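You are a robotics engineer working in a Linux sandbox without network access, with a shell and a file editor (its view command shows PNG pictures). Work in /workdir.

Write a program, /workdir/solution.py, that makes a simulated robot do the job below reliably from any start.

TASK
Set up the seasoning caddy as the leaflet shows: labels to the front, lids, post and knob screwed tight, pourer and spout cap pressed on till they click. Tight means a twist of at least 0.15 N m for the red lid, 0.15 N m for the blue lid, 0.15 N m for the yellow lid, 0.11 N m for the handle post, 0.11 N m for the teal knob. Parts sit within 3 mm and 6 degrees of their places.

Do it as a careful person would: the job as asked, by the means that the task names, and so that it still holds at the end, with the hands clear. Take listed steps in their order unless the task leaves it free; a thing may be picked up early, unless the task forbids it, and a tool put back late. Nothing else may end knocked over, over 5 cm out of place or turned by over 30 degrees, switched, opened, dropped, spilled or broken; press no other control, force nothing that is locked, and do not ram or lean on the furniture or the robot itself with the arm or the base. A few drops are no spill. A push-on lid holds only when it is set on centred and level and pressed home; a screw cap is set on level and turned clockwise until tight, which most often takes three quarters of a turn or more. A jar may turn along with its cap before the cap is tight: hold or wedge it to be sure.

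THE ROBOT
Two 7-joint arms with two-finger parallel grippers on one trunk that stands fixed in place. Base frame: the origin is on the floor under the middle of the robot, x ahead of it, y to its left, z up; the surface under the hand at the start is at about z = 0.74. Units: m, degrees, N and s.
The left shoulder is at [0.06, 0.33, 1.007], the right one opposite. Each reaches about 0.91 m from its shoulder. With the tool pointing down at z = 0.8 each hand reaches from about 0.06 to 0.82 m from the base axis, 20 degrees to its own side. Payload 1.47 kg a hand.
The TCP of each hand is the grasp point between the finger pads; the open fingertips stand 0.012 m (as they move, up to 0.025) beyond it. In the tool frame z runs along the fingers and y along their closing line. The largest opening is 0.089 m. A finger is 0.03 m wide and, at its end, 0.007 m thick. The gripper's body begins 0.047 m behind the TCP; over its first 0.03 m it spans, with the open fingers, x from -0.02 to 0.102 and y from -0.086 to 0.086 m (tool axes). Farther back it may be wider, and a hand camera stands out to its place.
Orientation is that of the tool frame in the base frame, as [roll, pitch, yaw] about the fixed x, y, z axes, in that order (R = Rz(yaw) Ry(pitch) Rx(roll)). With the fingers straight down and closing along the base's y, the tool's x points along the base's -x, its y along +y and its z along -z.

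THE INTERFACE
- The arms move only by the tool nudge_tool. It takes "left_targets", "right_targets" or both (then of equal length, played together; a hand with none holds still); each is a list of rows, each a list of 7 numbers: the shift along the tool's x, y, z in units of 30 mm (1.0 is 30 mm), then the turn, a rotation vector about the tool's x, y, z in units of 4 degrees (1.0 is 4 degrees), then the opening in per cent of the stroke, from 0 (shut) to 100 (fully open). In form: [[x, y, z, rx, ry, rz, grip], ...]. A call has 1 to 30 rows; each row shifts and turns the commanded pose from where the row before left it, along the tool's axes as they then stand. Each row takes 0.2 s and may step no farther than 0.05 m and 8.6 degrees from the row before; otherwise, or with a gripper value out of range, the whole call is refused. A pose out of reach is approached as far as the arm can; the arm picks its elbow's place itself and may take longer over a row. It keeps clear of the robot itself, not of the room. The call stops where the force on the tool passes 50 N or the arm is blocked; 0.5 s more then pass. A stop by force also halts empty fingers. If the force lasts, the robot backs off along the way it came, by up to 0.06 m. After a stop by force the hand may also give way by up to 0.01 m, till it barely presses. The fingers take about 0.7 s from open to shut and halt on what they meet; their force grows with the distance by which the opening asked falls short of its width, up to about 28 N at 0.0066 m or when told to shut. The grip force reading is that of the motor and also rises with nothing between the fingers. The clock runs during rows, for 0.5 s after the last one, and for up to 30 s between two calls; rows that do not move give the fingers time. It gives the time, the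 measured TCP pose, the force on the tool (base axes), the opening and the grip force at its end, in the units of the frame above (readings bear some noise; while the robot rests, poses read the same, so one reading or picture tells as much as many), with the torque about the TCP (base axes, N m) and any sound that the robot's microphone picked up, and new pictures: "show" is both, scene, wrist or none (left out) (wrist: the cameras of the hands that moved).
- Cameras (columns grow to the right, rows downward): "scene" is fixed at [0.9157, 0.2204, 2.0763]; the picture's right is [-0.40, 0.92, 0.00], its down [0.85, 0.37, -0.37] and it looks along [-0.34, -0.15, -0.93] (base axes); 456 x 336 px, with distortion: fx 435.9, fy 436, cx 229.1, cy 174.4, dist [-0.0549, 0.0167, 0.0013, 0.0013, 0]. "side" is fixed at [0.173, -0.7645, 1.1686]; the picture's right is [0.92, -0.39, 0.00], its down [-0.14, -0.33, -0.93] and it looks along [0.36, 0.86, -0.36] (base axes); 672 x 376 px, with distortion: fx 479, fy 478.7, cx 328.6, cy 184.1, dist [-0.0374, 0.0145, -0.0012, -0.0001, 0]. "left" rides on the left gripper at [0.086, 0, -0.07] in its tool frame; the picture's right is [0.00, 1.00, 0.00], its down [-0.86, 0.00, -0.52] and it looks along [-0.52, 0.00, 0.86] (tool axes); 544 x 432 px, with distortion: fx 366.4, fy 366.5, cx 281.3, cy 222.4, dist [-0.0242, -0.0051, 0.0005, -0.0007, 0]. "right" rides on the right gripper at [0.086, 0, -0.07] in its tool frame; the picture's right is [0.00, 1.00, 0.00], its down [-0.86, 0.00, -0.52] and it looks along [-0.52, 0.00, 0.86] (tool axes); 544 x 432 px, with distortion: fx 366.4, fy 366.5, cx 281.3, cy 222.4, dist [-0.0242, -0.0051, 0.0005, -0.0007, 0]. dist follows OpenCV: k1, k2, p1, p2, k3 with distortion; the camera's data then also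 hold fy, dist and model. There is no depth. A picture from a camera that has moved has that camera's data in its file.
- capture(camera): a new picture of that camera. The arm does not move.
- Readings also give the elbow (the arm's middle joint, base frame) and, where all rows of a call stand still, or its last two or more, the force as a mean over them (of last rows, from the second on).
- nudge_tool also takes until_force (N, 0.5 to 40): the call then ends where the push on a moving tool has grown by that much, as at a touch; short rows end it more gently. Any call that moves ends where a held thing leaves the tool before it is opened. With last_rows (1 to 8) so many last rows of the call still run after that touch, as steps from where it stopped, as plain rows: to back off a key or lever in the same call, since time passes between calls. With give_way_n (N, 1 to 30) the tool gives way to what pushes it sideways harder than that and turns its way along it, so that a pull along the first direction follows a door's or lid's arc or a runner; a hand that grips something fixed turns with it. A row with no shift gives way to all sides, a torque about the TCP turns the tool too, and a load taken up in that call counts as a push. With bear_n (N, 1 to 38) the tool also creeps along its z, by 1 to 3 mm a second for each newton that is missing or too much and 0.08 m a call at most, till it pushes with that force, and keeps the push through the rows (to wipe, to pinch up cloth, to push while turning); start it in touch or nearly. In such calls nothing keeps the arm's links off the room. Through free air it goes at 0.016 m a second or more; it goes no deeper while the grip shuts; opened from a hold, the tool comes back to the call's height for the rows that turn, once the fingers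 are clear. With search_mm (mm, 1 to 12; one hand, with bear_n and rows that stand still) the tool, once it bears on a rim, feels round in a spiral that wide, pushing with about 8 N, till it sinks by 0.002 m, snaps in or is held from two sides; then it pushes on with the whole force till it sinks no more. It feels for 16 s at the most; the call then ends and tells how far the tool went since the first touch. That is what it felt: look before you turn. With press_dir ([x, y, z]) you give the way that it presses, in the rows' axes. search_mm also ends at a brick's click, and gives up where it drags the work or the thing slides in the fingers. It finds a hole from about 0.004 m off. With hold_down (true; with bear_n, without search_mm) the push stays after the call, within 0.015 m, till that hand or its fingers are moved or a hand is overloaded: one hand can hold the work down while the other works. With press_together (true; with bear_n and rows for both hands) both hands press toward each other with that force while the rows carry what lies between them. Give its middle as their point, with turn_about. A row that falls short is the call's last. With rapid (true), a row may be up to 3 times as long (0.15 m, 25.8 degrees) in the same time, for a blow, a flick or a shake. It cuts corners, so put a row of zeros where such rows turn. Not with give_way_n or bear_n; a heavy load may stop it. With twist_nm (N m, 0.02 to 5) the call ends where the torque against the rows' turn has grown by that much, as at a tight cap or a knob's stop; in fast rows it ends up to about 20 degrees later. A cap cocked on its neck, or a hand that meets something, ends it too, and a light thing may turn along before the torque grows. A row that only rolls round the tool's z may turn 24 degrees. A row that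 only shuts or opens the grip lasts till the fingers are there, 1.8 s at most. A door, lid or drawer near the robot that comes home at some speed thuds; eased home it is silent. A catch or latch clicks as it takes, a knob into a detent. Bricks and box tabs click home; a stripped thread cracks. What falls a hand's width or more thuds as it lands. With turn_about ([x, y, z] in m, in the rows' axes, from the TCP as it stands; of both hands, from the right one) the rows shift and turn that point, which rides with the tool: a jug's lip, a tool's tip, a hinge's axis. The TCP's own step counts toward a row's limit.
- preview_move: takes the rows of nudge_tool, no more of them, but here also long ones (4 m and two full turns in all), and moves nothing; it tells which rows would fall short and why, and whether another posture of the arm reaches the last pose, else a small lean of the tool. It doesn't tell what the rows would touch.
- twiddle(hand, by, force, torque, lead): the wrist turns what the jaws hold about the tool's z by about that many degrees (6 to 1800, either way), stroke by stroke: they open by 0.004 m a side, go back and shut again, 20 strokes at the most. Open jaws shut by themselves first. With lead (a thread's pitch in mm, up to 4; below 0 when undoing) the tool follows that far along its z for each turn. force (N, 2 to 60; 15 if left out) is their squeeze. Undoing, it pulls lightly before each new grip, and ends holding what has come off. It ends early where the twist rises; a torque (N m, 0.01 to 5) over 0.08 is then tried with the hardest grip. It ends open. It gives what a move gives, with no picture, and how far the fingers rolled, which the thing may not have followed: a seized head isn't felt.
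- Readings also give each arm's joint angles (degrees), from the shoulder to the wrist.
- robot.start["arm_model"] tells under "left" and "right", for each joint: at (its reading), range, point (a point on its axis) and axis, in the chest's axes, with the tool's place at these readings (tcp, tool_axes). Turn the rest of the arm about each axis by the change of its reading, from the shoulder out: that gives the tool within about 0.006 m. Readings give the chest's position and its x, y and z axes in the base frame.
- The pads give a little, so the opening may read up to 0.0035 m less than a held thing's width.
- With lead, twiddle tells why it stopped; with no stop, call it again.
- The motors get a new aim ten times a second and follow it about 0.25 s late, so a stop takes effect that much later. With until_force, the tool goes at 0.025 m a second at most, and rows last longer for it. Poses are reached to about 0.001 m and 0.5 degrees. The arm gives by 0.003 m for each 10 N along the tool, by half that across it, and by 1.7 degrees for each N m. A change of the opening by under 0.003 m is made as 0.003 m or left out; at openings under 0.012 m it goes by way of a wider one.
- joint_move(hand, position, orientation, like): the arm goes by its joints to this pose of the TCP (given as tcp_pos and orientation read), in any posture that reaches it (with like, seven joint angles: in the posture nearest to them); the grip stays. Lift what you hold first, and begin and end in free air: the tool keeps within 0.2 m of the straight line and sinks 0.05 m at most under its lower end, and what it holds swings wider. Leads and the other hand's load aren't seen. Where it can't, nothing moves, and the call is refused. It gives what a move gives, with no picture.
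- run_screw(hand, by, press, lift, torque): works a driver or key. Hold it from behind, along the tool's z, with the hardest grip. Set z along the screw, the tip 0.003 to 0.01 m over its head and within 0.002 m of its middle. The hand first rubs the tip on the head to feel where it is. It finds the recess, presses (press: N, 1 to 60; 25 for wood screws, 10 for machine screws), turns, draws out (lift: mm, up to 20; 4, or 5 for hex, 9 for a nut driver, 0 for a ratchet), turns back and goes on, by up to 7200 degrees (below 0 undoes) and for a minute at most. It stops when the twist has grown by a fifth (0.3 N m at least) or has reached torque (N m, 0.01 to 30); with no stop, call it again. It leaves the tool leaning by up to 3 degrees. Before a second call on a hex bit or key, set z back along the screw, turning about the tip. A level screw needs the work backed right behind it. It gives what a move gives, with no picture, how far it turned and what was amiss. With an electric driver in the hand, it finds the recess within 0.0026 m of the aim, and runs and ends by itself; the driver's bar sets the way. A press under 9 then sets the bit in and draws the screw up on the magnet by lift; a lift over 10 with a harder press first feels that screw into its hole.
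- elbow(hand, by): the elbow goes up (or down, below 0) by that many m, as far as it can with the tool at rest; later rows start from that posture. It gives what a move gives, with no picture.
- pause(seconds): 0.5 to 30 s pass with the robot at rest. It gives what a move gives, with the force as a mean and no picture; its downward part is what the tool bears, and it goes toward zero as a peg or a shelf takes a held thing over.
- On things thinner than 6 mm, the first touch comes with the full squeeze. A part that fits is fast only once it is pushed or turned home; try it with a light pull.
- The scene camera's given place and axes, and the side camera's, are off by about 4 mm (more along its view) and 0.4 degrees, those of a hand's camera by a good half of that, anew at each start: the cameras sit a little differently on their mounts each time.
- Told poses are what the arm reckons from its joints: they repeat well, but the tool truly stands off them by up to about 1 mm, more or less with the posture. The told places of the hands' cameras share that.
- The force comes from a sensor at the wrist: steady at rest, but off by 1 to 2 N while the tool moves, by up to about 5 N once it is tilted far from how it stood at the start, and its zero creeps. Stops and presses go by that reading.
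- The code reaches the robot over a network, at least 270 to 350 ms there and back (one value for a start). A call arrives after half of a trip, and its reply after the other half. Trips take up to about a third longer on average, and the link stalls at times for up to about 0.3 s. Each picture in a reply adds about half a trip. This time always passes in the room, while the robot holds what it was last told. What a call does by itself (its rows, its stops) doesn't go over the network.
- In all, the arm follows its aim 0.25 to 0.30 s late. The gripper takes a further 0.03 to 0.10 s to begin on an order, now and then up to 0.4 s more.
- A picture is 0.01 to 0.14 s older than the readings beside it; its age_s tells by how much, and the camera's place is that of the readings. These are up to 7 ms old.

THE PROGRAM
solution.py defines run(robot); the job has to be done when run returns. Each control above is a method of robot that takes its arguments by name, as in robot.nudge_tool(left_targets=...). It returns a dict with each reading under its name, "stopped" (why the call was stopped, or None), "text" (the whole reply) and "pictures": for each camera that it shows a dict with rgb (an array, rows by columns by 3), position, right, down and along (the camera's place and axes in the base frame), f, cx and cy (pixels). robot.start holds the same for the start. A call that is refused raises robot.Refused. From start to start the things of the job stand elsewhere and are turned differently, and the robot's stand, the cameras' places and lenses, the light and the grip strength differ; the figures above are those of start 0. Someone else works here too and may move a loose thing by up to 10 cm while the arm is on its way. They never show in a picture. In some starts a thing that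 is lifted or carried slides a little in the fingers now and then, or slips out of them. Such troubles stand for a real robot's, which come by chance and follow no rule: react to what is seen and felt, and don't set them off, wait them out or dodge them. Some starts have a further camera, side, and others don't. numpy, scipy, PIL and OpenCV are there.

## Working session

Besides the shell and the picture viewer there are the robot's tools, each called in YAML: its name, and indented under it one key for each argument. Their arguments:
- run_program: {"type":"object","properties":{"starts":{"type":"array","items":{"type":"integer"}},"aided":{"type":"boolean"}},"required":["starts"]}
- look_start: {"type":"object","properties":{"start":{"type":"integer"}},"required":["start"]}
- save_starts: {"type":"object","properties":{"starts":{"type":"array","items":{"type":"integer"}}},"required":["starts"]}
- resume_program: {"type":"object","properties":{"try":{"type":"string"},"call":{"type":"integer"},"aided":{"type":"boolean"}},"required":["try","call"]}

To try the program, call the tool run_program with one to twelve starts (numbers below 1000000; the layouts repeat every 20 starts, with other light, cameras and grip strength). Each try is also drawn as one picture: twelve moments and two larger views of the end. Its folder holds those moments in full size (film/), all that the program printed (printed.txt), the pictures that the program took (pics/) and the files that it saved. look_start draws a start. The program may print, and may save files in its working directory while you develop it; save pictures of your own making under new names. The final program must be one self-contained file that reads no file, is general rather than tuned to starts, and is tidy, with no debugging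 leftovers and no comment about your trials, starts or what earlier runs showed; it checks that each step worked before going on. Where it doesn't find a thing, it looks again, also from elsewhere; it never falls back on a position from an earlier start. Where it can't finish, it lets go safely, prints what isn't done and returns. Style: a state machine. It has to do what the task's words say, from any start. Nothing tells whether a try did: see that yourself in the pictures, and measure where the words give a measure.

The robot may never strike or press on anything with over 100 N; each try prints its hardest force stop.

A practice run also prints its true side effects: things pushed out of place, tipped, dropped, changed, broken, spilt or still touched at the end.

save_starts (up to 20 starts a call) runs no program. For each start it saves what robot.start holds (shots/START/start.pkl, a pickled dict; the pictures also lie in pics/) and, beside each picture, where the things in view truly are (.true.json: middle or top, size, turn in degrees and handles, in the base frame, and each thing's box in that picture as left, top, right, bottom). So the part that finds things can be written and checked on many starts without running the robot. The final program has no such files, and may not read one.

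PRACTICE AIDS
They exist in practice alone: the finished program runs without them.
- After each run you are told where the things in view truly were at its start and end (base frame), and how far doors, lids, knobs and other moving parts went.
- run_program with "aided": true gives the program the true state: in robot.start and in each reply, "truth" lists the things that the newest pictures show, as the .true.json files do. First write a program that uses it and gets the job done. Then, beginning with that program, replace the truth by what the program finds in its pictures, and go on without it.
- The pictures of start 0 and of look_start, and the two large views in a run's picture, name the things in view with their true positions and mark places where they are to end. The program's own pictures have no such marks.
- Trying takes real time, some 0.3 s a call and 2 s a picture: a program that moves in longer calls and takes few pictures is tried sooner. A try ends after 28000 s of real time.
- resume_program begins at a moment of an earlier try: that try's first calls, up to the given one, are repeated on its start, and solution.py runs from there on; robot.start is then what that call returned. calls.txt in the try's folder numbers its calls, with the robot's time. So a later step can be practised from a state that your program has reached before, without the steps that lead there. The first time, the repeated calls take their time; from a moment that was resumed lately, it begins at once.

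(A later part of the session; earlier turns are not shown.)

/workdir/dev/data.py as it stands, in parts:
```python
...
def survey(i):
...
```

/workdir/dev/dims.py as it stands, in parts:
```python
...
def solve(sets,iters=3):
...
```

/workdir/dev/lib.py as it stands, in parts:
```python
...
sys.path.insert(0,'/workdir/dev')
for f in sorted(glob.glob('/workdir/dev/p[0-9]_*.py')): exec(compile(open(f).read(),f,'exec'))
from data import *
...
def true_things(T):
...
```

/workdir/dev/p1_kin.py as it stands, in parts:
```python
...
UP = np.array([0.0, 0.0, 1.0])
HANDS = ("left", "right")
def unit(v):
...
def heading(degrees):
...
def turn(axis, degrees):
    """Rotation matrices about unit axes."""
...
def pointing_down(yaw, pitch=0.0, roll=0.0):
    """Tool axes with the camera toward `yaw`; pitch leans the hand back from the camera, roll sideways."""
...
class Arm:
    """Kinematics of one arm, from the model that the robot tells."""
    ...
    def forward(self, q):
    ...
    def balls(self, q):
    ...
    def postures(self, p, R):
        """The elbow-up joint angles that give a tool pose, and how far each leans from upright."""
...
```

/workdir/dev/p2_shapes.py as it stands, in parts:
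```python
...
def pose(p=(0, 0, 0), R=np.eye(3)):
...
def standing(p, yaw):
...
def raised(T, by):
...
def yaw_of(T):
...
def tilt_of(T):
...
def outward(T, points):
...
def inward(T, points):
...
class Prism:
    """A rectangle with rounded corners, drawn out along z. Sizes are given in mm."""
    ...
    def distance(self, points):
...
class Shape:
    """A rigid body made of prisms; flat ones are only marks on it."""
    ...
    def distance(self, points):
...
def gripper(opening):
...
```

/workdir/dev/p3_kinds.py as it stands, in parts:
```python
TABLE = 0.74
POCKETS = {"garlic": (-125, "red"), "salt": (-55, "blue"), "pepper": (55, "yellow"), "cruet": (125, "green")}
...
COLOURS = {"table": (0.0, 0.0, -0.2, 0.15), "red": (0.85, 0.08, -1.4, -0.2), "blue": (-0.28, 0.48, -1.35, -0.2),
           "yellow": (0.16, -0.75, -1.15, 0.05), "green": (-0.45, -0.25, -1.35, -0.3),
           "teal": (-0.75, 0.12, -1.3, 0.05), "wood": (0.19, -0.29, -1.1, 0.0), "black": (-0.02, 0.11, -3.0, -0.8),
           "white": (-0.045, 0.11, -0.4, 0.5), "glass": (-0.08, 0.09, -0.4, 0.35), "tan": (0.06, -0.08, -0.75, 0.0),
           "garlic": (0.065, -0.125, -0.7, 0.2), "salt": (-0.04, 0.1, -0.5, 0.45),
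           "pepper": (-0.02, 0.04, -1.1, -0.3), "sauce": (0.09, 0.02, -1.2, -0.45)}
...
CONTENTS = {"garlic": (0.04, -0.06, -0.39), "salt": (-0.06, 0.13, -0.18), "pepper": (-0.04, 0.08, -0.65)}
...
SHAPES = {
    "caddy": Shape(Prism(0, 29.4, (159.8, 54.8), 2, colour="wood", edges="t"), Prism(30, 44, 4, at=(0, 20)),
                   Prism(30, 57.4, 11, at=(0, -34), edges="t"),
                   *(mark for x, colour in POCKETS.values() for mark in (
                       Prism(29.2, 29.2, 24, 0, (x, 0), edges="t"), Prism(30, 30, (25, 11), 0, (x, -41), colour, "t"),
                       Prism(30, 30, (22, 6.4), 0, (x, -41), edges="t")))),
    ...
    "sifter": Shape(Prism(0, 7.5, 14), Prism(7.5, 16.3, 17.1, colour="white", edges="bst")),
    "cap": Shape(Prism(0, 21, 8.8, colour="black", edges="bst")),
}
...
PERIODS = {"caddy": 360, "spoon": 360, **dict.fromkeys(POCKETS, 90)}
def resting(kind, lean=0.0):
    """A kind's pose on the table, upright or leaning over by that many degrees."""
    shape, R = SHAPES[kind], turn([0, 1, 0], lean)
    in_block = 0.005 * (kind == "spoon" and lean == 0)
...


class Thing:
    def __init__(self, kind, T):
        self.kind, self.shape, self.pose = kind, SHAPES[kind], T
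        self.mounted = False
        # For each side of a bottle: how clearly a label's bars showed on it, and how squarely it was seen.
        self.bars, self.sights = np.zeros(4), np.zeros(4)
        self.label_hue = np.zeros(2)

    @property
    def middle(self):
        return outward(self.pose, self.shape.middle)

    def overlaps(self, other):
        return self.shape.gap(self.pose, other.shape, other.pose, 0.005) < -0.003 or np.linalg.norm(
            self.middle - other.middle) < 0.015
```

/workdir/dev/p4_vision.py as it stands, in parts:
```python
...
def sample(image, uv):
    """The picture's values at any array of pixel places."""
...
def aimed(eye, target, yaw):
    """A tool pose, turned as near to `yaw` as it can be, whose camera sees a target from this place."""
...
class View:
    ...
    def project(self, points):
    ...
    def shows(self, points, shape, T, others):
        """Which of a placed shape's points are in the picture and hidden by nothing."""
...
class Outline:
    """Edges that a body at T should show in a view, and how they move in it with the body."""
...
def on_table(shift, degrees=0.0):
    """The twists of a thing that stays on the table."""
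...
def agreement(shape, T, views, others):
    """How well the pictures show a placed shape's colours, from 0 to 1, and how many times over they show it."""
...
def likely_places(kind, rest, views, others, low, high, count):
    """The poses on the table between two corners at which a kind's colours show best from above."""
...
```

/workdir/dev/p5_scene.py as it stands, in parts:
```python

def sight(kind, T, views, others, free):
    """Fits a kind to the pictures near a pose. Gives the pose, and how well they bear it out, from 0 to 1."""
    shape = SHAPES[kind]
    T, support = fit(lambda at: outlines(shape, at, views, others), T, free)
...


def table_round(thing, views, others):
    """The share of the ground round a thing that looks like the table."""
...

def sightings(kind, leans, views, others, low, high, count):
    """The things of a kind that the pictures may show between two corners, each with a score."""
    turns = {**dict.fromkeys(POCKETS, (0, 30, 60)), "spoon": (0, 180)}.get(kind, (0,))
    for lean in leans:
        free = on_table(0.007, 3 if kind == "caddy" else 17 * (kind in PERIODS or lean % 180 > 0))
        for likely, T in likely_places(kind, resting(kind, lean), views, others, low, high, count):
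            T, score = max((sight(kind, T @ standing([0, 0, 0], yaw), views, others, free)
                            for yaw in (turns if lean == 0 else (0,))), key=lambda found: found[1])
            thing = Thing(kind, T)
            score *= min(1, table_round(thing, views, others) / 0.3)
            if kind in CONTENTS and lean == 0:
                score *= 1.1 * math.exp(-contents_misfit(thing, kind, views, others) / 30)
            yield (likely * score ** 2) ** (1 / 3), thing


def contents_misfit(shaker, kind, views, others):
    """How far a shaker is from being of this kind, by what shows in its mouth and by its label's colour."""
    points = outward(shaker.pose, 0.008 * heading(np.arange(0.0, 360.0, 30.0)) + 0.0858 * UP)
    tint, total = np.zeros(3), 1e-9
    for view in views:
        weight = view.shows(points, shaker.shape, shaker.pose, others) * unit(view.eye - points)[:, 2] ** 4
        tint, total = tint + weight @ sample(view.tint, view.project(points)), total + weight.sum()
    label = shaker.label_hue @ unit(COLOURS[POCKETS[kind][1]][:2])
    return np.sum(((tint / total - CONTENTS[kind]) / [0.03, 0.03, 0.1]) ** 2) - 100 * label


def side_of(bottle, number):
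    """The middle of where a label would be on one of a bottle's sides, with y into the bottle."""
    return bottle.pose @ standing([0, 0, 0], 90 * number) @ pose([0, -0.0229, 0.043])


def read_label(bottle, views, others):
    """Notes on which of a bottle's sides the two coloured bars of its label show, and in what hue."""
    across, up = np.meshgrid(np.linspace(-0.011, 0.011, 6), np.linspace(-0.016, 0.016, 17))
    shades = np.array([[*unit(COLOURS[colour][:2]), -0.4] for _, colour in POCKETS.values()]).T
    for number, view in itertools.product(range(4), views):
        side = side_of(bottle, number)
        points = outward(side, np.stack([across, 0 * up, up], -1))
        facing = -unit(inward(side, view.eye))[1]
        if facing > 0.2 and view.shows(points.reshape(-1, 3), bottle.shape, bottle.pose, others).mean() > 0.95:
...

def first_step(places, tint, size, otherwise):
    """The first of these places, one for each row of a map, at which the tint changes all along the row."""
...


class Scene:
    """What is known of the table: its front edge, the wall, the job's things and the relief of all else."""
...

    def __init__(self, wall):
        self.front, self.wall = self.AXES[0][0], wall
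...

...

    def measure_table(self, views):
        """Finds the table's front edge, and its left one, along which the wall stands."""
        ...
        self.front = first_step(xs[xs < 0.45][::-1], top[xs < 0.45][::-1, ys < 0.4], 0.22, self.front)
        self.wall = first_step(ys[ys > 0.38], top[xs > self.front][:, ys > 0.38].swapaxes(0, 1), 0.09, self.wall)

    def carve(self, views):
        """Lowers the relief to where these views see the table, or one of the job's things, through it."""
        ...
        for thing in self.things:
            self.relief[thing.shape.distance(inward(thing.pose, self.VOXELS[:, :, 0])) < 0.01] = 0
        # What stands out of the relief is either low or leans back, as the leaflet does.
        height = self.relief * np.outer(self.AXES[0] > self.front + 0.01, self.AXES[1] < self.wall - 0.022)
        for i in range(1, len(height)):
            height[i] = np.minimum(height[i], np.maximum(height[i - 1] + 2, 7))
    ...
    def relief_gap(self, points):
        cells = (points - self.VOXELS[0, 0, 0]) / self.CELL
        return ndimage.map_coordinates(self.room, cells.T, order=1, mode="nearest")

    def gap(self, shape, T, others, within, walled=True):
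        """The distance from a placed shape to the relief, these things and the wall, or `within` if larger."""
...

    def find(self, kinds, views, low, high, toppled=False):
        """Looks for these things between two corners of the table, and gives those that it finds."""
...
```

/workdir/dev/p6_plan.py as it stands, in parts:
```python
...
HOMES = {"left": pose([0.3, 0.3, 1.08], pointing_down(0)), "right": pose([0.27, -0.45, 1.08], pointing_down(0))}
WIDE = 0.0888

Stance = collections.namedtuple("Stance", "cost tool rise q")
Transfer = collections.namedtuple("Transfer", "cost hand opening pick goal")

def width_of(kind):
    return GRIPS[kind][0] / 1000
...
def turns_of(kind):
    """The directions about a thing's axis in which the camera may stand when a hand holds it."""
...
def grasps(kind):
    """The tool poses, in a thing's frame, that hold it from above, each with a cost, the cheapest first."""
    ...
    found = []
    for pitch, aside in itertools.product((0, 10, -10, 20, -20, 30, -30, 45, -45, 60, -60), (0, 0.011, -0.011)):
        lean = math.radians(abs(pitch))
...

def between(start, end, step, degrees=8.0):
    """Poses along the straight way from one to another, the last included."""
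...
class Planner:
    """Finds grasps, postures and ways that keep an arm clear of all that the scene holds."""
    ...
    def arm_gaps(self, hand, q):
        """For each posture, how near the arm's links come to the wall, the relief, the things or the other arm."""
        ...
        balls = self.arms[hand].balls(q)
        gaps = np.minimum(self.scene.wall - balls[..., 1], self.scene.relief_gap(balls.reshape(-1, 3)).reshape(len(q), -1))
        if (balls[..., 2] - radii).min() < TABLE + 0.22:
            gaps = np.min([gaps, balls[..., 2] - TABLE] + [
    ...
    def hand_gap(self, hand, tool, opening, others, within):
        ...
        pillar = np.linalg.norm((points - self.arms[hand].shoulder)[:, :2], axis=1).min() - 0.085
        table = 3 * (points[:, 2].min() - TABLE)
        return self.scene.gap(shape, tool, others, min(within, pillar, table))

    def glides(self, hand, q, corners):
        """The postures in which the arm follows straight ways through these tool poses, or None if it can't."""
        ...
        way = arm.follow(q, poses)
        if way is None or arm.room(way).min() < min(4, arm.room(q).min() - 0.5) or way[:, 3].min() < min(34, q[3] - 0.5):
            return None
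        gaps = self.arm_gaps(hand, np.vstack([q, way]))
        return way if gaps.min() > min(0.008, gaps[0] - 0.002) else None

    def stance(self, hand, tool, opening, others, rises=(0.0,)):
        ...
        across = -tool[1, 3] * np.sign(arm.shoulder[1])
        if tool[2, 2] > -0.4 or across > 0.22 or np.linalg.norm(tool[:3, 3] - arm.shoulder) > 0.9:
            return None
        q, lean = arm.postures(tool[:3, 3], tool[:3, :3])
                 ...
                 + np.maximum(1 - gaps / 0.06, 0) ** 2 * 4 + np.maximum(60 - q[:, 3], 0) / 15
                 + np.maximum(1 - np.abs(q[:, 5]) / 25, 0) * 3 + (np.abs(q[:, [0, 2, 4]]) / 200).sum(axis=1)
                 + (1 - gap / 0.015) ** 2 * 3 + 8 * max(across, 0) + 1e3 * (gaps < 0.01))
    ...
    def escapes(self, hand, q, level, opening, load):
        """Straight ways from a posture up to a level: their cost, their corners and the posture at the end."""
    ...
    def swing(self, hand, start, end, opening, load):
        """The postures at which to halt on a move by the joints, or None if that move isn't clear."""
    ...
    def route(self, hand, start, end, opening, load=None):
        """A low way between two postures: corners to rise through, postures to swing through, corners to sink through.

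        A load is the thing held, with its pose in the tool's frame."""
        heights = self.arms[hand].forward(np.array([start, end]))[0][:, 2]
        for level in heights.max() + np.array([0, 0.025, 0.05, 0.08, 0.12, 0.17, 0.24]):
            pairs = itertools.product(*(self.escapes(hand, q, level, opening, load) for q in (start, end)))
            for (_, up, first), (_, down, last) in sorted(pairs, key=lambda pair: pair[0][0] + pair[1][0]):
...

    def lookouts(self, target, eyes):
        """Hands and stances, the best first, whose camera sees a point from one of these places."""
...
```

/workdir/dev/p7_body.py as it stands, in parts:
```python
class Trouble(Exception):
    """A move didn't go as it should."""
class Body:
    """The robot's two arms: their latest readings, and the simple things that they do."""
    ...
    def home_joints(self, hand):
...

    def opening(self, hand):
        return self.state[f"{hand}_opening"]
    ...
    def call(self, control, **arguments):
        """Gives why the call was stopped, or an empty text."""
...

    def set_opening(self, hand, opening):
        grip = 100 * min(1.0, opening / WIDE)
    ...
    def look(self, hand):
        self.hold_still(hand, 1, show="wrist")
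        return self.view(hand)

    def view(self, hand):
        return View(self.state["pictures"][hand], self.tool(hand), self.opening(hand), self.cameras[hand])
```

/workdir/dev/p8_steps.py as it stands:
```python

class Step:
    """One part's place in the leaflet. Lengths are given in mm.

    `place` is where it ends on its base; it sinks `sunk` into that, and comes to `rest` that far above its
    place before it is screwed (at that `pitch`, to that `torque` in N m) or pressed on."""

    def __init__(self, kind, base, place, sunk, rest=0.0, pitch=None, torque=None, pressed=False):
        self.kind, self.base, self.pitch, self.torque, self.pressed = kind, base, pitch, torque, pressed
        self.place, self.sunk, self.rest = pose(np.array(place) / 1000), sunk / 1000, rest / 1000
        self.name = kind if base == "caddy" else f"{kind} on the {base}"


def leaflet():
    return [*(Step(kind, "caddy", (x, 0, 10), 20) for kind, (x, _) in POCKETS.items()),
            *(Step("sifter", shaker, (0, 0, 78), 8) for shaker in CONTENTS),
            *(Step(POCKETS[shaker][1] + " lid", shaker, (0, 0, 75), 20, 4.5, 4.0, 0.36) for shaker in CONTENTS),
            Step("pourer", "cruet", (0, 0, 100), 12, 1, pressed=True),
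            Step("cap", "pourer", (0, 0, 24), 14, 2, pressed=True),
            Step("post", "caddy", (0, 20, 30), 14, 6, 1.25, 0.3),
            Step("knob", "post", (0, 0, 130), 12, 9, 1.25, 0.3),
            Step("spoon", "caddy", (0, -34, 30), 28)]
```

```bash
cd /workdir && python3 - <<'E'
def sub(p,a,b,n=1):
    p='/workdir/dev/'+p;s=open(p).read();assert s.count(a)>=1,(p,a);open(p,'w').write(s.replace(a,b) if n==0 else s.replace(a,b,n))
# kinds
sub('p3_kinds.py','''    "cap": Shape(Prism(0, 21, 8.8, colour="black", edges="bst")),''','''    "cap": Shape(Prism(0, 18, 8.8, colour="black", edges="bst"), Prism(18, 22, 6.4, colour="black", edges="t")),''')
sub('p3_kinds.py','turn([0, 1, 0], lean)','turn([1, 0, 0], lean)')
sub('p3_kinds.py','''class Thing:
    def __init__(self, kind, T):
        self.kind, self.shape, self.pose = kind, SHAPES[kind], T
        self.mounted = False
''','''class Thing:
    def __init__(self, kind, T):
        self.kind, self.shape, self.pose = kind, SHAPES[kind], T
        self.base, self.inspected = None, False
''')
sub('p3_kinds.py','''        self.label_hue = np.zeros(2)
''','''        # Its label's hue, and the weighted sum of the tints seen in its mouth, followed by the sum of the weights.
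        self.label_hue, self.mouth = np.zeros(2), np.array([0, 0, 0, 1e-9])
''')
sub('p3_kinds.py','''    def overlaps(self''','''    @property
    def lies(self):
        return 45 < tilt_of(self.pose) < 135

    def flipped(self):
        """Its pose with its two ends changed over."""
        return self.pose @ pose(self.shape.high[2] * UP, turn([1, 0, 0], 180.0))

    def overlaps(self''')
# planner
sub('p6_plan.py','''itertools.product((0, 10, -10, 20, -20, 30, -30, 45, -45, 60, -60), (0, 0.011, -0.011)):''',
 '''itertools.product(GRASP_PITCHES, (0, 0.011, -0.011)):''')
sub('p6_plan.py','WIDE = 0.0888\n','''GRASP_PITCHES = (0, 10, -10, 20, -20, 30, -30, 45, -45, 60, -60, 90, -90, 135, -135)
WIDE, PLAY = 0.0888, 0.009
''')
sub('p6_plan.py','''        gaps = np.minimum(self.scene.wall - balls[..., 1], self.scene.relief_gap(balls.reshape(-1, 3)).reshape(len(q), -1))
''','''        gaps = np.minimum(self.scene.wall - balls[..., 1], self.scene.relief_gap(balls))
''')
sub('p6_plan.py','''        if way is None or arm.room(way).min() < min(4, arm.room(q).min() - 0.5) or way[:, 3].min() < min(34, q[3] - 0.5):
            return None
        gaps = self.arm_gaps(hand, np.vstack([q, way]))
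        return way if gaps.min() > min(0.008, gaps[0] - 0.002) else None
''','''        if way is None or arm.room(way).min() < min(4, arm.room(q).min() - 0.5):
            return None
        gaps, bent = self.arm_gaps(hand, np.vstack([q, way])), way[:, 3].min() > min(34, q[3] - 0.5)
        return way if bent and gaps.min() > min(0.008, gaps[0] - 0.002) else None
''')
sub('p6_plan.py','''        if tool[2, 2] > -0.4 or across > 0.22 or np.linalg.norm(tool[:3, 3] - arm.shoulder) > 0.9:
''','''        if tool[2, 2] > -0.4 or across > 0.22 or np.linalg.norm(tool[:3, 3] - arm.shoulder) > 0.9:
''')
sub('p6_plan.py','''+ np.maximum(1 - np.abs(q[:, 5]) / 25, 0) * 3 +''','''+ np.clip(1 - q[:, 5] / 25, 0, 1.5) * 3 +''')
sub('p6_plan.py','''        """A low way between two postures: corners to rise through, postures to swing through, corners to sink through.

        A load is the thing held, with its pose in the tool's frame."""
        heights = self.arms[hand].forward(np.array([start, end]))[0][:, 2]
        for level in heights.max() + np.array([0, 0.025, 0.05, 0.08, 0.12, 0.17, 0.24]):
''','''        """A way between two postures: corners to rise through, postures to swing through, corners to sink through.

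        A load is the thing held, with its pose in the tool's frame; it is carried low."""
        heights = self.arms[hand].forward(np.array([start, end]))[0][:, 2]
        lowest = heights.max() if load else TABLE + 0.23
        for level in lowest + np.array([0, 0.025, 0.05, 0.08, 0.12, 0.17, 0.24, -0.03, -0.06]):
''')
s=open('/workdir/dev/p6_plan.py').read()
i=s.index('    def lookouts(');
s=s[:i]+'''    def lookouts(self, hands, target, eyes):
        """Hands and stances, the best first, whose camera sees a point from one of these places."""
        found = []
        for hand, eye in itertools.product(hands, eyes):
            tools = [aimed(eye, target, yaw) for yaw in range(0, 360, 45)]
            found += [(stance.cost + 4 * (1 + stance.tool[2, 2]) + self.body.is_home(hand), hand, stance)
                      for stance in self.stances(hand, tools, WIDE, self.scene.without())]
        return [entry[1:] for entry in sorted(found, key=lambda entry: entry[0])]

    def picks(self, hand, thing, grasp, turns):
        """The openings and stances, the best first, in which a hand can take a thing with this grasp."""
        top = outward(thing.pose, thing.shape.wire)[:, 2].max()
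        tools = level_jawed(thing.pose @ standing([0, 0, 0], yaw) @ grasp for yaw in turns)
        for play in (2 * PLAY, PLAY) if tools else ():
            opening = width_of(thing.kind) + play
            over = top - outward(tools[0], gripper(opening).wire)[:, 2].min()
            stances = self.stances(hand, tools, opening, self.scene.without(thing), (over + 0.03, over + 0.012))
            if stances:
                return [(opening, stance._replace(cost=stance.cost + 1.5 * (play == PLAY))) for stance in stances]
        return []

    def places(self, hand, thing, hold, goal, sunk):
        """The stances, the best first, that set a held thing at its goal, into which it sinks that far."""
        turns = (0,) if thing.kind in PERIODS else turns_of(thing.kind)
        tools = level_jawed(goal @ standing([0, 0, 0], yaw) @ np.linalg.inv(hold) for yaw in turns)
        return self.stances(hand, tools, width_of(thing.kind) + PLAY, self.scene.without(thing),
                            (sunk + 0.03, sunk + 0.018, sunk + 0.008))

    def transfer(self, thing, goal, sunk, coaxial):
        """The best way to take a thing and set it at its goal in one go, or None."""
        kind, best = thing.kind, None
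        groups = [[yaw] for yaw in turns_of(kind)] if kind in PERIODS else [turns_of(kind)]
        for (cost, grasp), hand, turns in itertools.product(grasps(kind)[:1 if coaxial else None], HANDS, groups):
            if best and best.cost < cost + 1:
                break
            for opening, pick in self.picks(hand, thing, grasp, turns)[:1]:
                hold = np.linalg.solve(pick.tool, thing.pose)
                for place in self.places(hand, thing, hold, goal, sunk)[:1]:
                    total = cost + pick.cost + place.cost
                    if (best is None or total < best.cost) and self.route(
                            hand, pick.q, place.q, width_of(kind), (thing, hold)):
                        best = Transfer(total, hand, opening, pick, goal)
        return best

    def free_spots(self, thing):
        """Places on the table with much room round them, near its middle, the best first."""
        scene, points = self.scene, Scene.VOXELS[::2, ::2, 1].reshape(-1, 3)
        room = np.min([scene.relief_gap(points), points[:, 0] - scene.front, scene.wall - points[:, 1] - 0.05] + [
            other.shape.distance(inward(other.pose, points)) for other in scene.without(thing)], axis=0)
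        costs = np.linalg.norm((points[:, :2] - [0.42, 0]) * [1.5, 1], axis=1) - 5 * np.minimum(room, 0.08)
        costs[room < 0.045] = 1
        spots = []
        while len(spots) < 6 and costs.min() < 0.5:
            spots.append(points[costs.argmin()] * [1, 1, 0])
            costs[np.linalg.norm(points[:, :2] - spots[-1][:2], axis=1) < 0.07] = 1
        return spots

    def rests(self, thing, yaw):
        """Poses on free spots in which a thing may be set down: upright or, if it isn't upright now, lying."""
        kind, spots = thing.kind, self.free_spots(thing)
        upright = [(0, by) for by in ((0, 45, 90, 135) if kind in PERIODS else (0,)) if kind != "spoon"]
        lying = [(90, by) for by in range(0, 360, 45) if kind == "spoon" or tilt_of(thing.pose) > 45]
        for ways in (upright, lying):
            for spot, (lean, by) in itertools.product(spots, ways):
                T = standing(spot, yaw + by) @ resting(kind, lean)
                if self.scene.gap(thing.shape, T, self.scene.without(thing), 0.01) == 0.01:
                    yield T

    def relay(self, thing, goal, sunk, coaxial):
        """A way to set a thing down on a free spot from which it can go to its goal in one go, or None."""
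        stood = thing.pose
        for there in self.rests(thing, yaw_of(goal)):
            found = self.transfer(thing, there, 0.0, False)
            thing.pose = there
            onward = found and self.transfer(thing, goal, sunk, coaxial)
            thing.pose = stood
            if onward:
                return found
        return None
'''
s=s.replace('''def between(''','''def level_jawed(tools):
    return [tool for tool in tools if abs(tool[2, 1]) < 0.2]


def between(''')
open('/workdir/dev/p6_plan.py','w').write(s)

s=open('/workdir/dev/p5_scene.py').read()
a=s.index('def sightings(');b=s.index('def side_of(')
s=s[:a]+'''def sightings(kind, leans, views, others, low, high, count):
    """The things of a kind that the pictures may show between two corners, each with a score."""
    turns = {**dict.fromkeys(POCKETS, (0, 30, 60)), "spoon": (0, 180)}.get(kind, (0,))
    for lean in leans:
        free = on_table(0.007, 3 if kind == "caddy" else 17 * (kind in PERIODS or lean % 180 > 0))
        for likely, T in likely_places(kind, resting(kind, lean), views, others, low, high, count):
            T, score = max((sight(kind, T @ standing([0, 0, 0], yaw), views, others, free)
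                            for yaw in (turns if lean == 0 else (0,))), key=lambda found: found[1])
            thing = Thing(kind, T)
            score *= min(1, table_round(thing, views, others) / 0.3)
            if kind in CONTENTS and lean == 0:
                read_mouth(thing, views, others)
                score *= 1.1 * math.exp(-contents_misfit(thing, kind) / 30)
            yield (likely * score ** 2) ** (1 / 3), thing


def read_mouth(shaker, views, others):
    """Notes what tint shows in a shaker's mouth."""
    points = outward(shaker.pose, 0.008 * heading(np.arange(0.0, 360.0, 30.0)) + 0.0858 * UP)
    for view in views:
        weight = view.shows(points, shaker.shape, shaker.pose, others) * unit(view.eye - points)[:, 2] ** 4
        shaker.mouth += np.r_[weight @ sample(view.tint, view.project(points)), weight.sum()]


def contents_misfit(shaker, kind):
    """How far a shaker is from being of this kind, by what shows in its mouth and by its label's colour."""
    label = shaker.label_hue @ unit(COLOURS[POCKETS[kind][1]][:2])
    return np.sum(((shaker.mouth[:3] / shaker.mouth[3] - CONTENTS[kind]) / [0.03, 0.03, 0.1]) ** 2) - 100 * label


def name_shakers(shakers, kinds):
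    """Gives these shakers those of the kinds that suit them best, taken together."""
    names = min(itertools.permutations(kinds, len(shakers)), key=lambda order: sum(
        map(contents_misfit, shakers, order)))
    for shaker, kind in zip(shakers, names):
        shaker.kind, shaker.shape = kind, SHAPES[kind]


'''+s[b:]
a=s.index('def first_step(')
s=s[:a]+'''def sight_bowl(spoon, view):
    """Fits the D that a standing spoon's bowl shows from straight above. Gives its pose and the fit's support."""
    arc, across = heading(np.linspace(12.0, 168.0, 15)), np.linspace(-0.0115, 0.0115, 10)[:, None] * [1, 0, 0]
    points = np.vstack([arc * [0.0136, 0.0118, 0], across]) + [0, -0.0057, 0.1]
    tangents = np.vstack([unit(np.cross(UP, arc) * [13.6, 11.8, 0]), np.tile([1.0, 0, 0], (len(across), 1))])
    return max((fit(lambda T: [Outline(view, T, points, tangents)], spoon.pose @ standing([0, 0, 0], yaw),
                    on_table(0.006, 17)) for yaw in range(0, 360, 30)), key=lambda found: found[1])


def is_end_for_end(cap, view):
    """Whether a cap's bore, which is darker than the rim round it, shows at the other end than was thought."""
    sees_top = inward(cap.pose, view.eye)[2] > 0
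    ring, end = heading(np.arange(0.0, 360.0, 15.0)), cap.shape.high[2] * sees_top * UP
    middle, rim = (np.median(sample(view.image, view.project(outward(cap.pose, radius * ring + end))))
                   for radius in (0.002, 0.0063))
    return (middle < 0.5 * rim) == sees_top


'''+s[a:]
a=s.index('    def __init__(self, wall):');b=s.index('    def measure_table(')
s=s[:a]+'''    def __init__(self):
        """Until it has been seen, the wall is taken to be near, and the table full of things as tall as the post."""
        self.front, self.wall = self.AXES[0][0], 0.485
        self.things, self.decoys, self.lost, self.doubts = [], [], [], []
        self.fill(0.16)

    def fill(self, height):
        self.relief = np.full(self.VOXELS.shape[:2], round(height / self.CELL))
        self.carve([])

    def of(self, kind):
        return [thing for thing in self.things if thing.kind == kind]

    def without(self, *things):
        return [thing for thing in self.things + self.decoys if thing not in things]

    def missing(self):
        wanted = collections.Counter(list(SHAPES) + ["sifter"] * (len(CONTENTS) - 1))
        return list((wanted - collections.Counter(thing.kind for thing in self.things)).elements())

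    def move(self, thing, T):
        """Gives a thing a new pose, and takes along what is mounted on it."""
        for rider in self.things:
            if rider.base is thing:
                self.move(rider, T @ np.linalg.solve(thing.pose, rider.pose))
        thing.pose = T

    def lose(self, thing):
        """Notes that a thing isn't where it was. What fails to be it twice in one place is something else."""
        self.lost.append(thing)
        if thing.kind != "caddy":
            self.things.remove(thing)
            known = any(other.kind == thing.kind and other.overlaps(thing) for other in self.doubts)
            (self.decoys if known else self.doubts).append(thing)

    def refit(self, thing, views, shift=0.006):
        """Corrects a thing's place if the views bear it out well enough, and gives their score."""
        degrees = 2 if thing.kind == "caddy" else 12 * (thing.kind in POCKETS or thing.lies)
        T, score = sight(thing.kind, thing.pose, views, self.without(thing), on_table(shift, degrees))
        if score > SURE:
            self.move(thing, T)
        return score

    def verify(self, views, held=None):
        """Brings the loose things that these views show up to date, and loses those that aren't there."""
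        loose = [thing for thing in self.things if thing.base is None and thing is not held]
        for thing in loose:
            shown = agreement(thing.shape, thing.pose, views, self.without(thing))[1]
            score = self.refit(thing, views) if shown > 0.12 else SURE
            if score < UNSURE and shown > 0.2:
                self.lose(thing)
            elif score > SURE and thing.kind in POCKETS:
                read_label(thing, views, self.without(thing))
                read_mouth(thing, views, self.without(thing))
        shakers = [thing for thing in loose if thing.kind in CONTENTS and thing in self.things]
        name_shakers(shakers, [thing.kind for thing in shakers])

'''+s[b:]
s=s.replace('''        self.wall = first_step(ys[ys > 0.38], top[xs > self.front][:, ys > 0.38].swapaxes(0, 1), 0.09, self.wall)
''','''        left = top[xs > self.front][:, ys > 0.38].swapaxes(0, 1)
        self.wall = first_step(ys[ys > 0.38], left, 0.09, self.wall - SKIRTING) + SKIRTING
''')
s=s.replace('''        # What stands out of the relief is either low or leans back, as the leaflet does.
        height = self.relief * np.outer(self.AXES[0] > self.front + 0.01, self.AXES[1] < self.wall - 0.022)
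''','''        height = self.relief * np.outer(self.AXES[0] > self.front + 0.01, self.AXES[1] < self.wall - 2 * SKIRTING)
        # Small patches are shadows. What else stands out is either low or leans back, as the leaflet does.
        patches = ndimage.label(height, np.ones((3, 3)))[0]
        height[np.bincount(patches.ravel())[patches] < 14] = 0
''')
s=s.replace('''        return ndimage.map_coordinates(self.room, cells.T, order=1, mode="nearest")''','''        return ndimage.map_coordinates(self.room, np.moveaxis(cells, -1, 0), order=1, mode="nearest")''')
a=s.index('    def find(')
s=s[:a]+'''    def find(self, views, low=(-1, -1), high=(1, 1), toppled=False):
        """Looks for the missing things between two corners of the table."""
        low, high = np.maximum(low, [self.front - 0.01, -0.5]), np.minimum(high, [0.8, self.wall - 0.02])
        missing, found = self.missing(), []
        shakers = [kind for kind in CONTENTS if kind in missing]
        for needed in (0.4, 0.36, 0.2):
            sought = ["caddy"] if "caddy" in missing and needed == 0.4 else missing
            spare = [kind for kind in shakers if kind in missing]
            pool = [sighting for kind in set(sought) for sighting in sightings(
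                kind, (0, 90) if toppled or kind == "cap" else (0,), views, self.without(), low, high,
                sought.count(kind) + 2)]
            for score, thing in sorted(pool, key=lambda sighting: -sighting[0]):
                wanted = thing.kind if thing.kind in missing or thing.kind not in spare else next(
                    (kind for kind in spare if kind in missing), None)
                if score > needed and wanted in missing and not any(map(thing.overlaps, self.without())):
                    missing.remove(wanted)
                    found.append(thing)
                    self.things.append(thing)
        name_shakers([thing for thing in found if thing.kind in CONTENTS], shakers)

    def follow_caddy(self, caddy, views):
        """Looks for a caddy that has been moved, with all that is on it."""
        others = [thing for thing in self.without(caddy) if thing.base is None]
        near = sightings("caddy", (0,), views, others, caddy.middle[:2] - 0.13, caddy.middle[:2] + 0.13, 3)
        score, seen = max(near, key=lambda sighting: sighting[0], default=(0, None))
        if score > UNSURE:
            self.move(caddy, seen.pose)
'''
s=s.replace('''

def sight(kind''','''

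# The scores above which a thing counts as seen, and below which it counts as gone.
SURE, UNSURE = 0.33, 0.2
# The gap between the table's edge and the wall.
SKIRTING = 0.011


def sight(kind''',1)
open('/workdir/dev/p5_scene.py','w').write(s)

sub('p7_body.py','''    def opening(self, hand):''','''    def is_home(self, hand):
        return np.abs(self.tool(hand) - HOMES[hand]).max() < 0.03

    def opening(self, hand):''')
sub('p7_body.py','''    def set_opening(''','''    def twiddle(self, hand, degrees, pitch):
        """Turns what is between the fingers by strokes. Tells whether a rising twist ended it."""
        stopped = self.call("twiddle", hand=hand, by=degrees, force=28, torque=0.25, lead=math.copysign(pitch, degrees))
        self.grips[hand] = 100 * min(1.0, self.opening(hand) / WIDE)
        return "twist" in stopped

    def set_opening(''')
sub('p7_body.py','''        self.hold_still(hand, 1, show="wrist")
        return self.view(hand)

    def view(self, hand):
''','''        self.hold_still(hand, 1, show="wrist")
''')
open('/workdir/dev/p7_body.py','a').write('''

class Pilot:
    """Takes one arm at a time, with what its hand holds, along the planner's ways."""

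    # Where each camera looks on a tour of the table: x, y, and the hand's yaw and pitch.
    TOURS = {"right": ((0.35, -0.18, 0, 8), (0.62, -0.18, 0, 20), (0.48, -0.22, 90, 15), (0.48, -0.05, -80, 5),
                       (0.26, -0.4, 0, 0)),
             "left": ((0.48, 0.1, -80, 15), (0.5, 0.4, -90, -5), (0.62, 0.27, 0, 20), (0.35, 0.25, 0, 8),
                      (0.45, 0.24, 20, -8), (0.48, 0.33, 80, 25))}

    def __init__(self, body, planner):
        self.body, self.planner = body, planner
        self.loads = dict.fromkeys(HANDS)

    def free_hands(self):
        return [hand for hand in HANDS if not self.loads[hand]]

    def rise(self, hand, by):
        """Goes straight up by that much, or by as much of it as the arm can."""
        for share in (1, 0.7, 0.45, 0.2):
            top = raised(self.body.tool(hand), share * by)
            if self.planner.glides(hand, self.body.joints(hand), [top]) is not None:
                self.body.glide(hand, [top])
                return

    def set_out(self, hand, q, opening=None):
        """Goes to the top of the way to a posture. Gives the corners down from there, or None if there is no way."""
        body, load = self.body, self.loads[hand]
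        route = self.planner.route(hand, body.joints(hand), q, opening or body.opening(hand), load)
        if not route:
            return None
        if q is not body.homes[hand]:
            self.park(HANDS[hand == "left"])
        up, halts, down = route
        body.glide(hand, up)
        if opening:
            body.set_opening(hand, opening)
        for halt in halts:
            body.swing(hand, halt)
        return down

    def travel(self, hand, q, opening=None):
        """Goes to a posture, and tells whether there was a way."""
        down = self.set_out(hand, q, opening)
        if down:
            self.body.glide(hand, down)
        if self.loads[hand]:
            thing, hold = self.loads[hand]
            thing.pose = self.body.tool(hand) @ hold
        return bool(down)

    def park(self, hand):
        if not self.body.is_home(hand) and not self.travel(hand, self.body.homes[hand]):
            raise Trouble(f"the {hand} arm has no clear way back")

    def peek(self, target, eyes):
        """A list with a view of a point from one of these places, empty if no camera gets there."""
        for hand, stance in self.planner.lookouts(self.free_hands(), target, eyes)[:4]:
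            if self.travel(hand, stance.q, WIDE):
                return [self.body.look(hand)]
        return []

    def overlook(self, point):
        """Views of the table round a point, from three sides."""
        target = point * [1, 1, 0] + TABLE * UP
        return [view for yaw in (180, 300, 60) for view in self.peek(
            target, [target + 0.35 * unit(UP + 0.3 * heading(yaw + by)) for by in (0, -45, 45)])]

    def tour(self, hand, shift=(0, 0)):
        """Views of a hand's side of the table."""
        views = []
        for x, y, yaw, pitch in self.TOURS[hand]:
            R = pointing_down(yaw, pitch)
            tool = pose([x + shift[0], y + shift[1], TABLE] - R @ (0.42 * unit([-0.364, 0, 1]) + CAMERA_PLACE), R)
            stance = self.planner.stance(hand, tool, WIDE, self.planner.scene.without())
            if stance and self.travel(hand, stance.q, WIDE):
                views.append(self.body.look(hand))
        return views
''')
open('/workdir/dev/p8_steps.py','w').write('''

class Step:
    """One part's place in the leaflet, under that number. Lengths are given in mm.

    `place` is where it ends on its base; it sinks `sunk` into that, and comes to `rest` that far above its
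    place before it is screwed (at that `pitch`, to that `torque` in N m) or pressed on."""

    def __init__(self, number, kind, base, place, sunk, rest=0.0, pitch=None, torque=None, pressed=False):
        self.number, self.kind, self.base = number, kind, base
        self.pitch, self.torque, self.pressed = pitch, torque, pressed
        self.place, self.sunk, self.rest = pose(np.array(place) / 1000), sunk / 1000, rest / 1000
        self.name = f"{kind} on the {base}"
        self.tries = 0


def leaflet():
    return [*(Step(2, kind, "caddy", (x, 0, 10), 20) for kind, (x, _) in POCKETS.items()),
            *(Step(3, "sifter", shaker, (0, 0, 78), 8) for shaker in CONTENTS),
            *(Step(4, POCKETS[shaker][1] + " lid", shaker, (0, 0, 75), 20, 4.5, 4.0, 0.36) for shaker in CONTENTS),
            Step(5, "pourer", "cruet", (0, 0, 100), 12, 1, pressed=True),
            Step(6, "cap", "pourer", (0, 0, 24), 14, 2, pressed=True),
            Step(7, "post", "caddy", (0, 20, 30), 14, 6, 1.25, 0.3),
            Step(8, "knob", "post", (0, 0, 130), 12, 9, 1.25, 0.3),
            Step(9, "spoon", "caddy", (0, -34, 30), 28)]
''')
E
cat > dev/tplan.py <<'E'
exec(open('/workdir/dev/lib.py').read())
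import time
class FB:
    def __init__(s,st):
        s.arms={h:Arm(st,h) for h in HANDS};s.q={h:Body.home_joints(s,h) for h in HANDS};s.homes=dict(s.q)
    def joints(s,h): return s.q[h]
    def is_home(s,h): return True
def load(s):
    d,T=survey(s);S=Scene();S.front,S.wall,S.relief,F=pickle.load(open(f'/workdir/data/scene{s}.pkl','rb'))
    S.wall+=.011;S.things=[Thing(t.kind,t.pose@standing([0,0,0],90*(tilt_of(t.pose)>45))) for t in true_things(T)];S.carve([])
    B=FB(d[0][2]);return S,B,Planner(B,S)
def desc(tr,thing):
    return '%s%.0f%s'%(tr.hand[0],math.degrees(math.acos(min(1,-tr.pick.tool[2,2]))),'/%.0f'%tr.cost if tr.cost>7 else '')
if __name__=='__main__':
  for s in map(int,sys.argv[1:]):
    S,B,P=load(s);o=[];t0=time.time();todo=leaflet()
    while todo:
        st,th=min(((st,t) for st in todo if st.number==todo[0].number for t in S.of(st.kind) if not t.base),key=lambda p:np.linalg.norm(p[1].middle-(S.of(p[0].base)[0].pose@p[0].place)[:3,3]))
        todo.remove(st);goal=S.of(st.base)[0].pose@st.place
        tr=P.transfer(th,goal,st.sunk,bool(st.pitch));txt=''
        if not tr:
            tr=P.relay(th,goal,st.sunk,bool(st.pitch))
            if tr:
                txt=desc(tr,th)+'>';th.pose=tr.goal;tr=P.transfer(th,goal,st.sunk,bool(st.pitch))
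        if tr:
            r=P.route(tr.hand,B.homes[tr.hand],tr.pick.q,tr.opening)
            if txt or not r or len(desc(tr,th))>2: o.append(st.kind[:3]+':'+txt+desc(tr,th)+('' if r else ' NOROUTE'))
        else: o.append(st.kind+':FAIL')
        th.pose=goal;th.base=S.of(st.base)[0]
    print(s,'%.0fs'%(time.time()-t0),' '.join(o),flush=True)
E
export OMP_NUM_THREADS=1 OPENBLAS_NUM_THREADS=1; (python3 dev/tplan.py 0 1 2 3 4 5 6 7 8 9 > /tmp/a.txt 2>&1 &  python3 dev/tplan.py 10 11 12 13 14 15 16 17 18 19 > /tmp/b.txt 2>&1; wait); cat /tmp/a.txt /tmp/b.txt
```

```text
0 9s cru:l10 cap:r10 spo:r10
1 11s 
2 12s cru:l30 pep:l20 cap:r0/8>r60/7 spo:r10
3 8s 
4 43s spoon:FAIL
5 9s sif:r10 pos:l10>l0 spo:r10
6 8s cru:l10 pos:r0>l0 kno:r0>l0 spo:r10
7 11s sal:l10>l0 sif:r10 spo:r10
8 13s sif:r20
9 16s gar:l20 pep:l10 sal:l10 sif:l10 cap:r60/7
10 11s sal:l10
11 13s pep:l10 sif:l10 cap:r60/7 spo:r10
12 14s gar:l20 sif:r10 sif:l20 cap:r45/11 spo:r10
13 16s gar:l20 pep:l10 cap:r10 spo:r10
14 12s gar:l45 cru:l10 cap:r60/7 spo:r10
15 13s cru:l10 sif:l10 spo:r10
16 13s sal:l10 cap:r10 spo:r10
17 10s cru:l20 sal:l45/12 cap:r60 kno:r0>l0 spo:r10
18 11s cap:l60/8 spo:r10
19 10s sal:l20 spo:r10
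```

```bash
cd /workdir && cat > /tmp/d.py <<'E'
__name__='x'
exec(open('/workdir/dev/tplan.py').read())
S,B,P=load(4);todo=leaflet()
for st in todo[:-1]:
    th=[t for t in S.of(st.kind) if not t.base][0];th.base=S.of(st.base)[0];th.pose=th.base.pose@st.place
sp=S.of('spoon')[0];goal=S.of('caddy')[0].pose@todo[-1].place;print(sp.middle,yaw_of(sp.pose),goal[:3,3],yaw_of(goal))
for c,gr in grasps('spoon')[:14]:
  for yaw in (90,270):
    pk=P.picks('right',sp,gr,[yaw]);T=goal@standing([0,0,0],yaw)@gr
    q,l=B.arms['right'].postures(T[:3,3],T[:3,:3])
    pl=P.places('right',sp,np.linalg.inv(standing([0,0,0],yaw)@gr),goal,.028)
    print('%.1f'%c,yaw,'cam %.0f'%yaw_of(T),len(pk),'gap %.1f'%(1e3*P.hand_gap('right',T,.0365,S.without(sp),.02)),len(q),len(pl),pk and pl and (pk[0][1].q.round(),pl[0].q.round()))
E
export OMP_NUM_THREADS=1; python3 /tmp/d.py | cut -c1-170
```

```text
[ 0.5  -0.27  0.8 ] -115.0 [0.64 0.13 0.77] 91.0
0.0 90 cam -179 1 gap 3.6 0 0 []
0.0 270 cam 1 1 gap 3.6 0 0 []
0.8 90 cam -179 1 gap 15.0 0 0 []
0.8 270 cam 1 1 gap -6.2 20 0 []
0.8 90 cam -179 1 gap -6.2 20 0 []
0.8 270 cam 1 1 gap 15.0 0 0 []
1.7 90 cam -179 1 gap 20.0 0 0 []
1.7 270 cam 1 1 gap -12.4 32 0 []
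1.7 90 cam -179 1 gap -12.4 32 0 []
1.7 270 cam 1 1 gap -3.3 0 0 []
2.2 90 cam -179 1 gap 10.9 0 0 []
2.2 270 cam 1 1 gap -4.8 0 0 []
2.2 90 cam -179 1 gap -4.8 0 0 []
2.2 270 cam 1 1 gap 14.6 0 0 []
2.5 90 cam -179 1 gap 20.0 0 0 []
2.5 270 cam 1 1 gap -17.5 43 0 []
2.5 90 cam -179 1 gap -17.5 43 0 []
2.5 270 cam 1 1 gap -5.0 0 0 []
3.0 90 cam -179 1 gap 20.0 0 0 []
3.0 270 cam 1 1 gap -10.5 25 0 []
3.0 90 cam -179 1 gap 6.5 0 0 []
3.0 270 cam 1 1 gap 3.7 0 0 []
3.0 90 cam -179 1 gap 1.3 0 0 []
3.0 270 cam 1 1 gap 6.5 0 0 []
3.0 90 cam -179 1 gap -10.5 25 0 []
3.0 270 cam 1 1 gap 4.3 0 0 []
3.8 90 cam -179 1 gap -0.4 0 0 []
3.8 270 cam 1 1 gap -23.2 53 0 []
```

```bash
cd /workdir && python3 - <<'E'
def sub(p,a,b,n=1):
    p='/workdir/dev/'+p;s=open(p).read();assert s.count(a)>=1,(p,a);open(p,'w').write(s.replace(a,b) if n==0 else s.replace(a,b,n))
sub('p6_plan.py','across > 0.22','across > 0.4')
sub('p6_plan.py','''        table = 3 * (points[:, 2].min() - TABLE)
        return self.scene.gap(shape, tool, others, min(within, pillar, table))''','''        idle = np.linalg.norm(inward(HOMES[other_hand(hand)], points) - [0.02, 0, -0.1], axis=1).min() - 0.16
        table = 3 * (points[:, 2].min() - TABLE)
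        return self.scene.gap(shape, tool, others, min(within, pillar, idle, table))''')
sub('p6_plan.py','HANDS[hand == "left"]','other_hand(hand)')
sub('p7_body.py','HANDS[hand == "left"]','other_hand(hand)')
sub('p6_plan.py','def width_of(','''def other_hand(hand):
    return HANDS[1 - HANDS.index(hand)]


def width_of(''')
E
export OMP_NUM_THREADS=1 OPENBLAS_NUM_THREADS=1; (python3 dev/tplan.py 4 5 > /tmp/a.txt 2>&1 &  python3 dev/tplan.py 6 17 10 > /tmp/b.txt 2>&1; wait); cat /tmp/a.txt /tmp/b.txt
```

```text
4 60s spoon:FAIL
5 10s sif:r10 pos:l10>l0 spo:r10
6 9s cru:l10 pos:r0>l0 kno:r0>l0 spo:r10
17 11s cru:l20 sal:l45/12 cap:r60 kno:r0>l0 spo:r10
10 11s sal:l10
```

```bash
cd /workdir && cat > /tmp/d.py <<'E'
__name__='x'
exec(open('/workdir/dev/tplan.py').read())
S,B,P=load(4);todo=leaflet()
for st in todo[:-1]:
    th=[t for t in S.of(st.kind) if not t.base][0];th.base=S.of(st.base)[0];th.pose=th.base.pose@st.place
sp=S.of('spoon')[0];goal=S.of('caddy')[0].pose@todo[-1].place
print(B.arms['left'].shoulder,S.of('caddy')[0].pose[:3,3])
for h in HANDS:
 for c,gr in grasps('spoon')[:30]:
  for yaw in (90,270):
    T=goal@standing([0,0,0],yaw)@gr;T0=sp.pose@standing([0,0,0],yaw)@gr
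    g=P.hand_gap(h,T,.0365,S.without(sp),.02)
    q,l=B.arms[h].postures(T[:3,3],T[:3,:3]);q0,l=B.arms[h].postures(T0[:3,3],T0[:3,:3])
    if g<.002 or not len(q) or not len(q0): continue
    pk=P.picks(h,sp,gr,[yaw])
    pl=P.places(h,sp,np.linalg.inv(standing([0,0,0],yaw)@gr),goal,.028)
    print(h,'%.1f'%c,yaw,'cam %.0f tilt %.0f'%(yaw_of(T),180-tilt_of(T)),'gap %.1f'%(1e3*g),len(q0),len(pk),len(q),len(pl),q0[:,3].max(),q[:,3].max())
print([(i,int((S.room[i,78]<0).sum())) for i in range(52,75)])
E
export OMP_NUM_THREADS=1; python3 /tmp/d.py | cut -c1-270
```

```text
[0.06 0.33 1.01] [0.61 0.13 0.74]
left 0.8 90 cam -179 tilt 10 gap 15.0 20 0 22 1 41.170988717106724 66.8274407693608
left 0.8 270 cam 1 tilt 10 gap 15.0 20 0 32 1 41.170988717106695 66.8274407693608
left 3.0 90 cam -179 tilt 10 gap 20.0 25 1 20 1 49.79592780850683 62.0054224725678
left 3.0 270 cam 1 tilt 10 gap 4.3 25 1 30 1 49.79592780850683 62.00542247256777
left 3.9 90 cam -179 tilt 20 gap 19.8 32 1 15 0 62.110249942829626 43.34584659496471
left 3.9 270 cam 1 tilt 20 gap 8.4 32 1 19 0 62.110249942829626 43.34584659496471
[(52, 0), (53, 0), (54, 0), (55, 0), (56, 0), (57, 0), (58, 0), (59, 0), (60, 0), (61, 0), (62, 0), (63, 7), (64, 9), (65, 11), (66, 13), (67, 15), (68, 17), (69, 19), (70, 21), (71, 23), (72, 25), (73, 27), (74, 28)]
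```

```bash
cd /workdir && python3 - <<'E'
def sub(p,a,b,n=1):
    p='/workdir/dev/'+p;s=open(p).read();assert s.count(a)>=1,(p,a);open(p,'w').write(s.replace(a,b) if n==0 else s.replace(a,b,n))
sub('p5_scene.py','''            self.relief[thing.shape.distance(inward(thing.pose, self.VOXELS[:, :, 0])) < 0.01] = 0
''','''            apart = thing.shape.distance(inward(thing.pose, self.VOXELS[:, :, 0]))
            self.relief[apart < 0.01] = 0
            if thing.kind == "spoon":
                self.relief[apart < 0.05] = np.minimum(self.relief[apart < 0.05], round(SPOON_BLOCK / self.CELL))
''')
sub('p5_scene.py','''# The gap between the table's edge and the wall.
SKIRTING = 0.011''','''# The gap between the table's edge and the wall, and the height of the block in which the spoon stands.
SKIRTING, SPOON_BLOCK = 0.011, 0.03''')
E
cat > /tmp/d.py <<'E'
__name__='x'
exec(open('/workdir/dev/tplan.py').read())
S,B,P=load(4);todo=leaflet()
for st in todo[:-1]:
    th=[t for t in S.of(st.kind) if not t.base][0];th.base=S.of(st.base)[0];th.pose=th.base.pose@st.place
sp=S.of('spoon')[0];goal=S.of('caddy')[0].pose@todo[-1].place
h='left'
for c,gr in grasps('spoon')[:30]:
  for yaw in (90,270):
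    pk=P.picks(h,sp,gr,[yaw]);hold=np.linalg.inv(standing([0,0,0],yaw)@gr)
    pl=P.places(h,sp,hold,goal,.028)
    if pk and pl:
        print(c,yaw,pk[0][1].q.round(),pk[0][1].rise,pl[0].q.round(),pl[0].rise,bool(P.route(h,pk[0][1].q,pl[0].q,.0275,(sp,hold))))
        for lv in (.95,1,1.05,1.1): print(lv,[[e[0] for e in P.escapes(h,q,lv,.0275,(sp,hold))] for q in (pk[0][1].q,pl[0].q)])
E
export OMP_NUM_THREADS=1; python3 /tmp/d.py | cut -c1-270
```

```text
3.033333333333333 90 [55. 57.  1. 41. -6. 73. 32.] 0.054712354810937475 [   8.   47.   18.   53.   -9.   91. -156.] 0.057999999999999996 True
0.95 [[2, 3], [0]]
1 [[3], []]
1.05 [[3], []]
1.1 [[3], []]
3.033333333333333 270 [  55.   57.    1.   41.   -6.   73. -148.] 0.054712354810937475 [17. 46.  0. 53.  3. 91. 18.] 0.057999999999999996 True
0.95 [[2, 3], [0]]
1 [[3], []]
1.05 [[3], []]
1.1 [[3], []]
```

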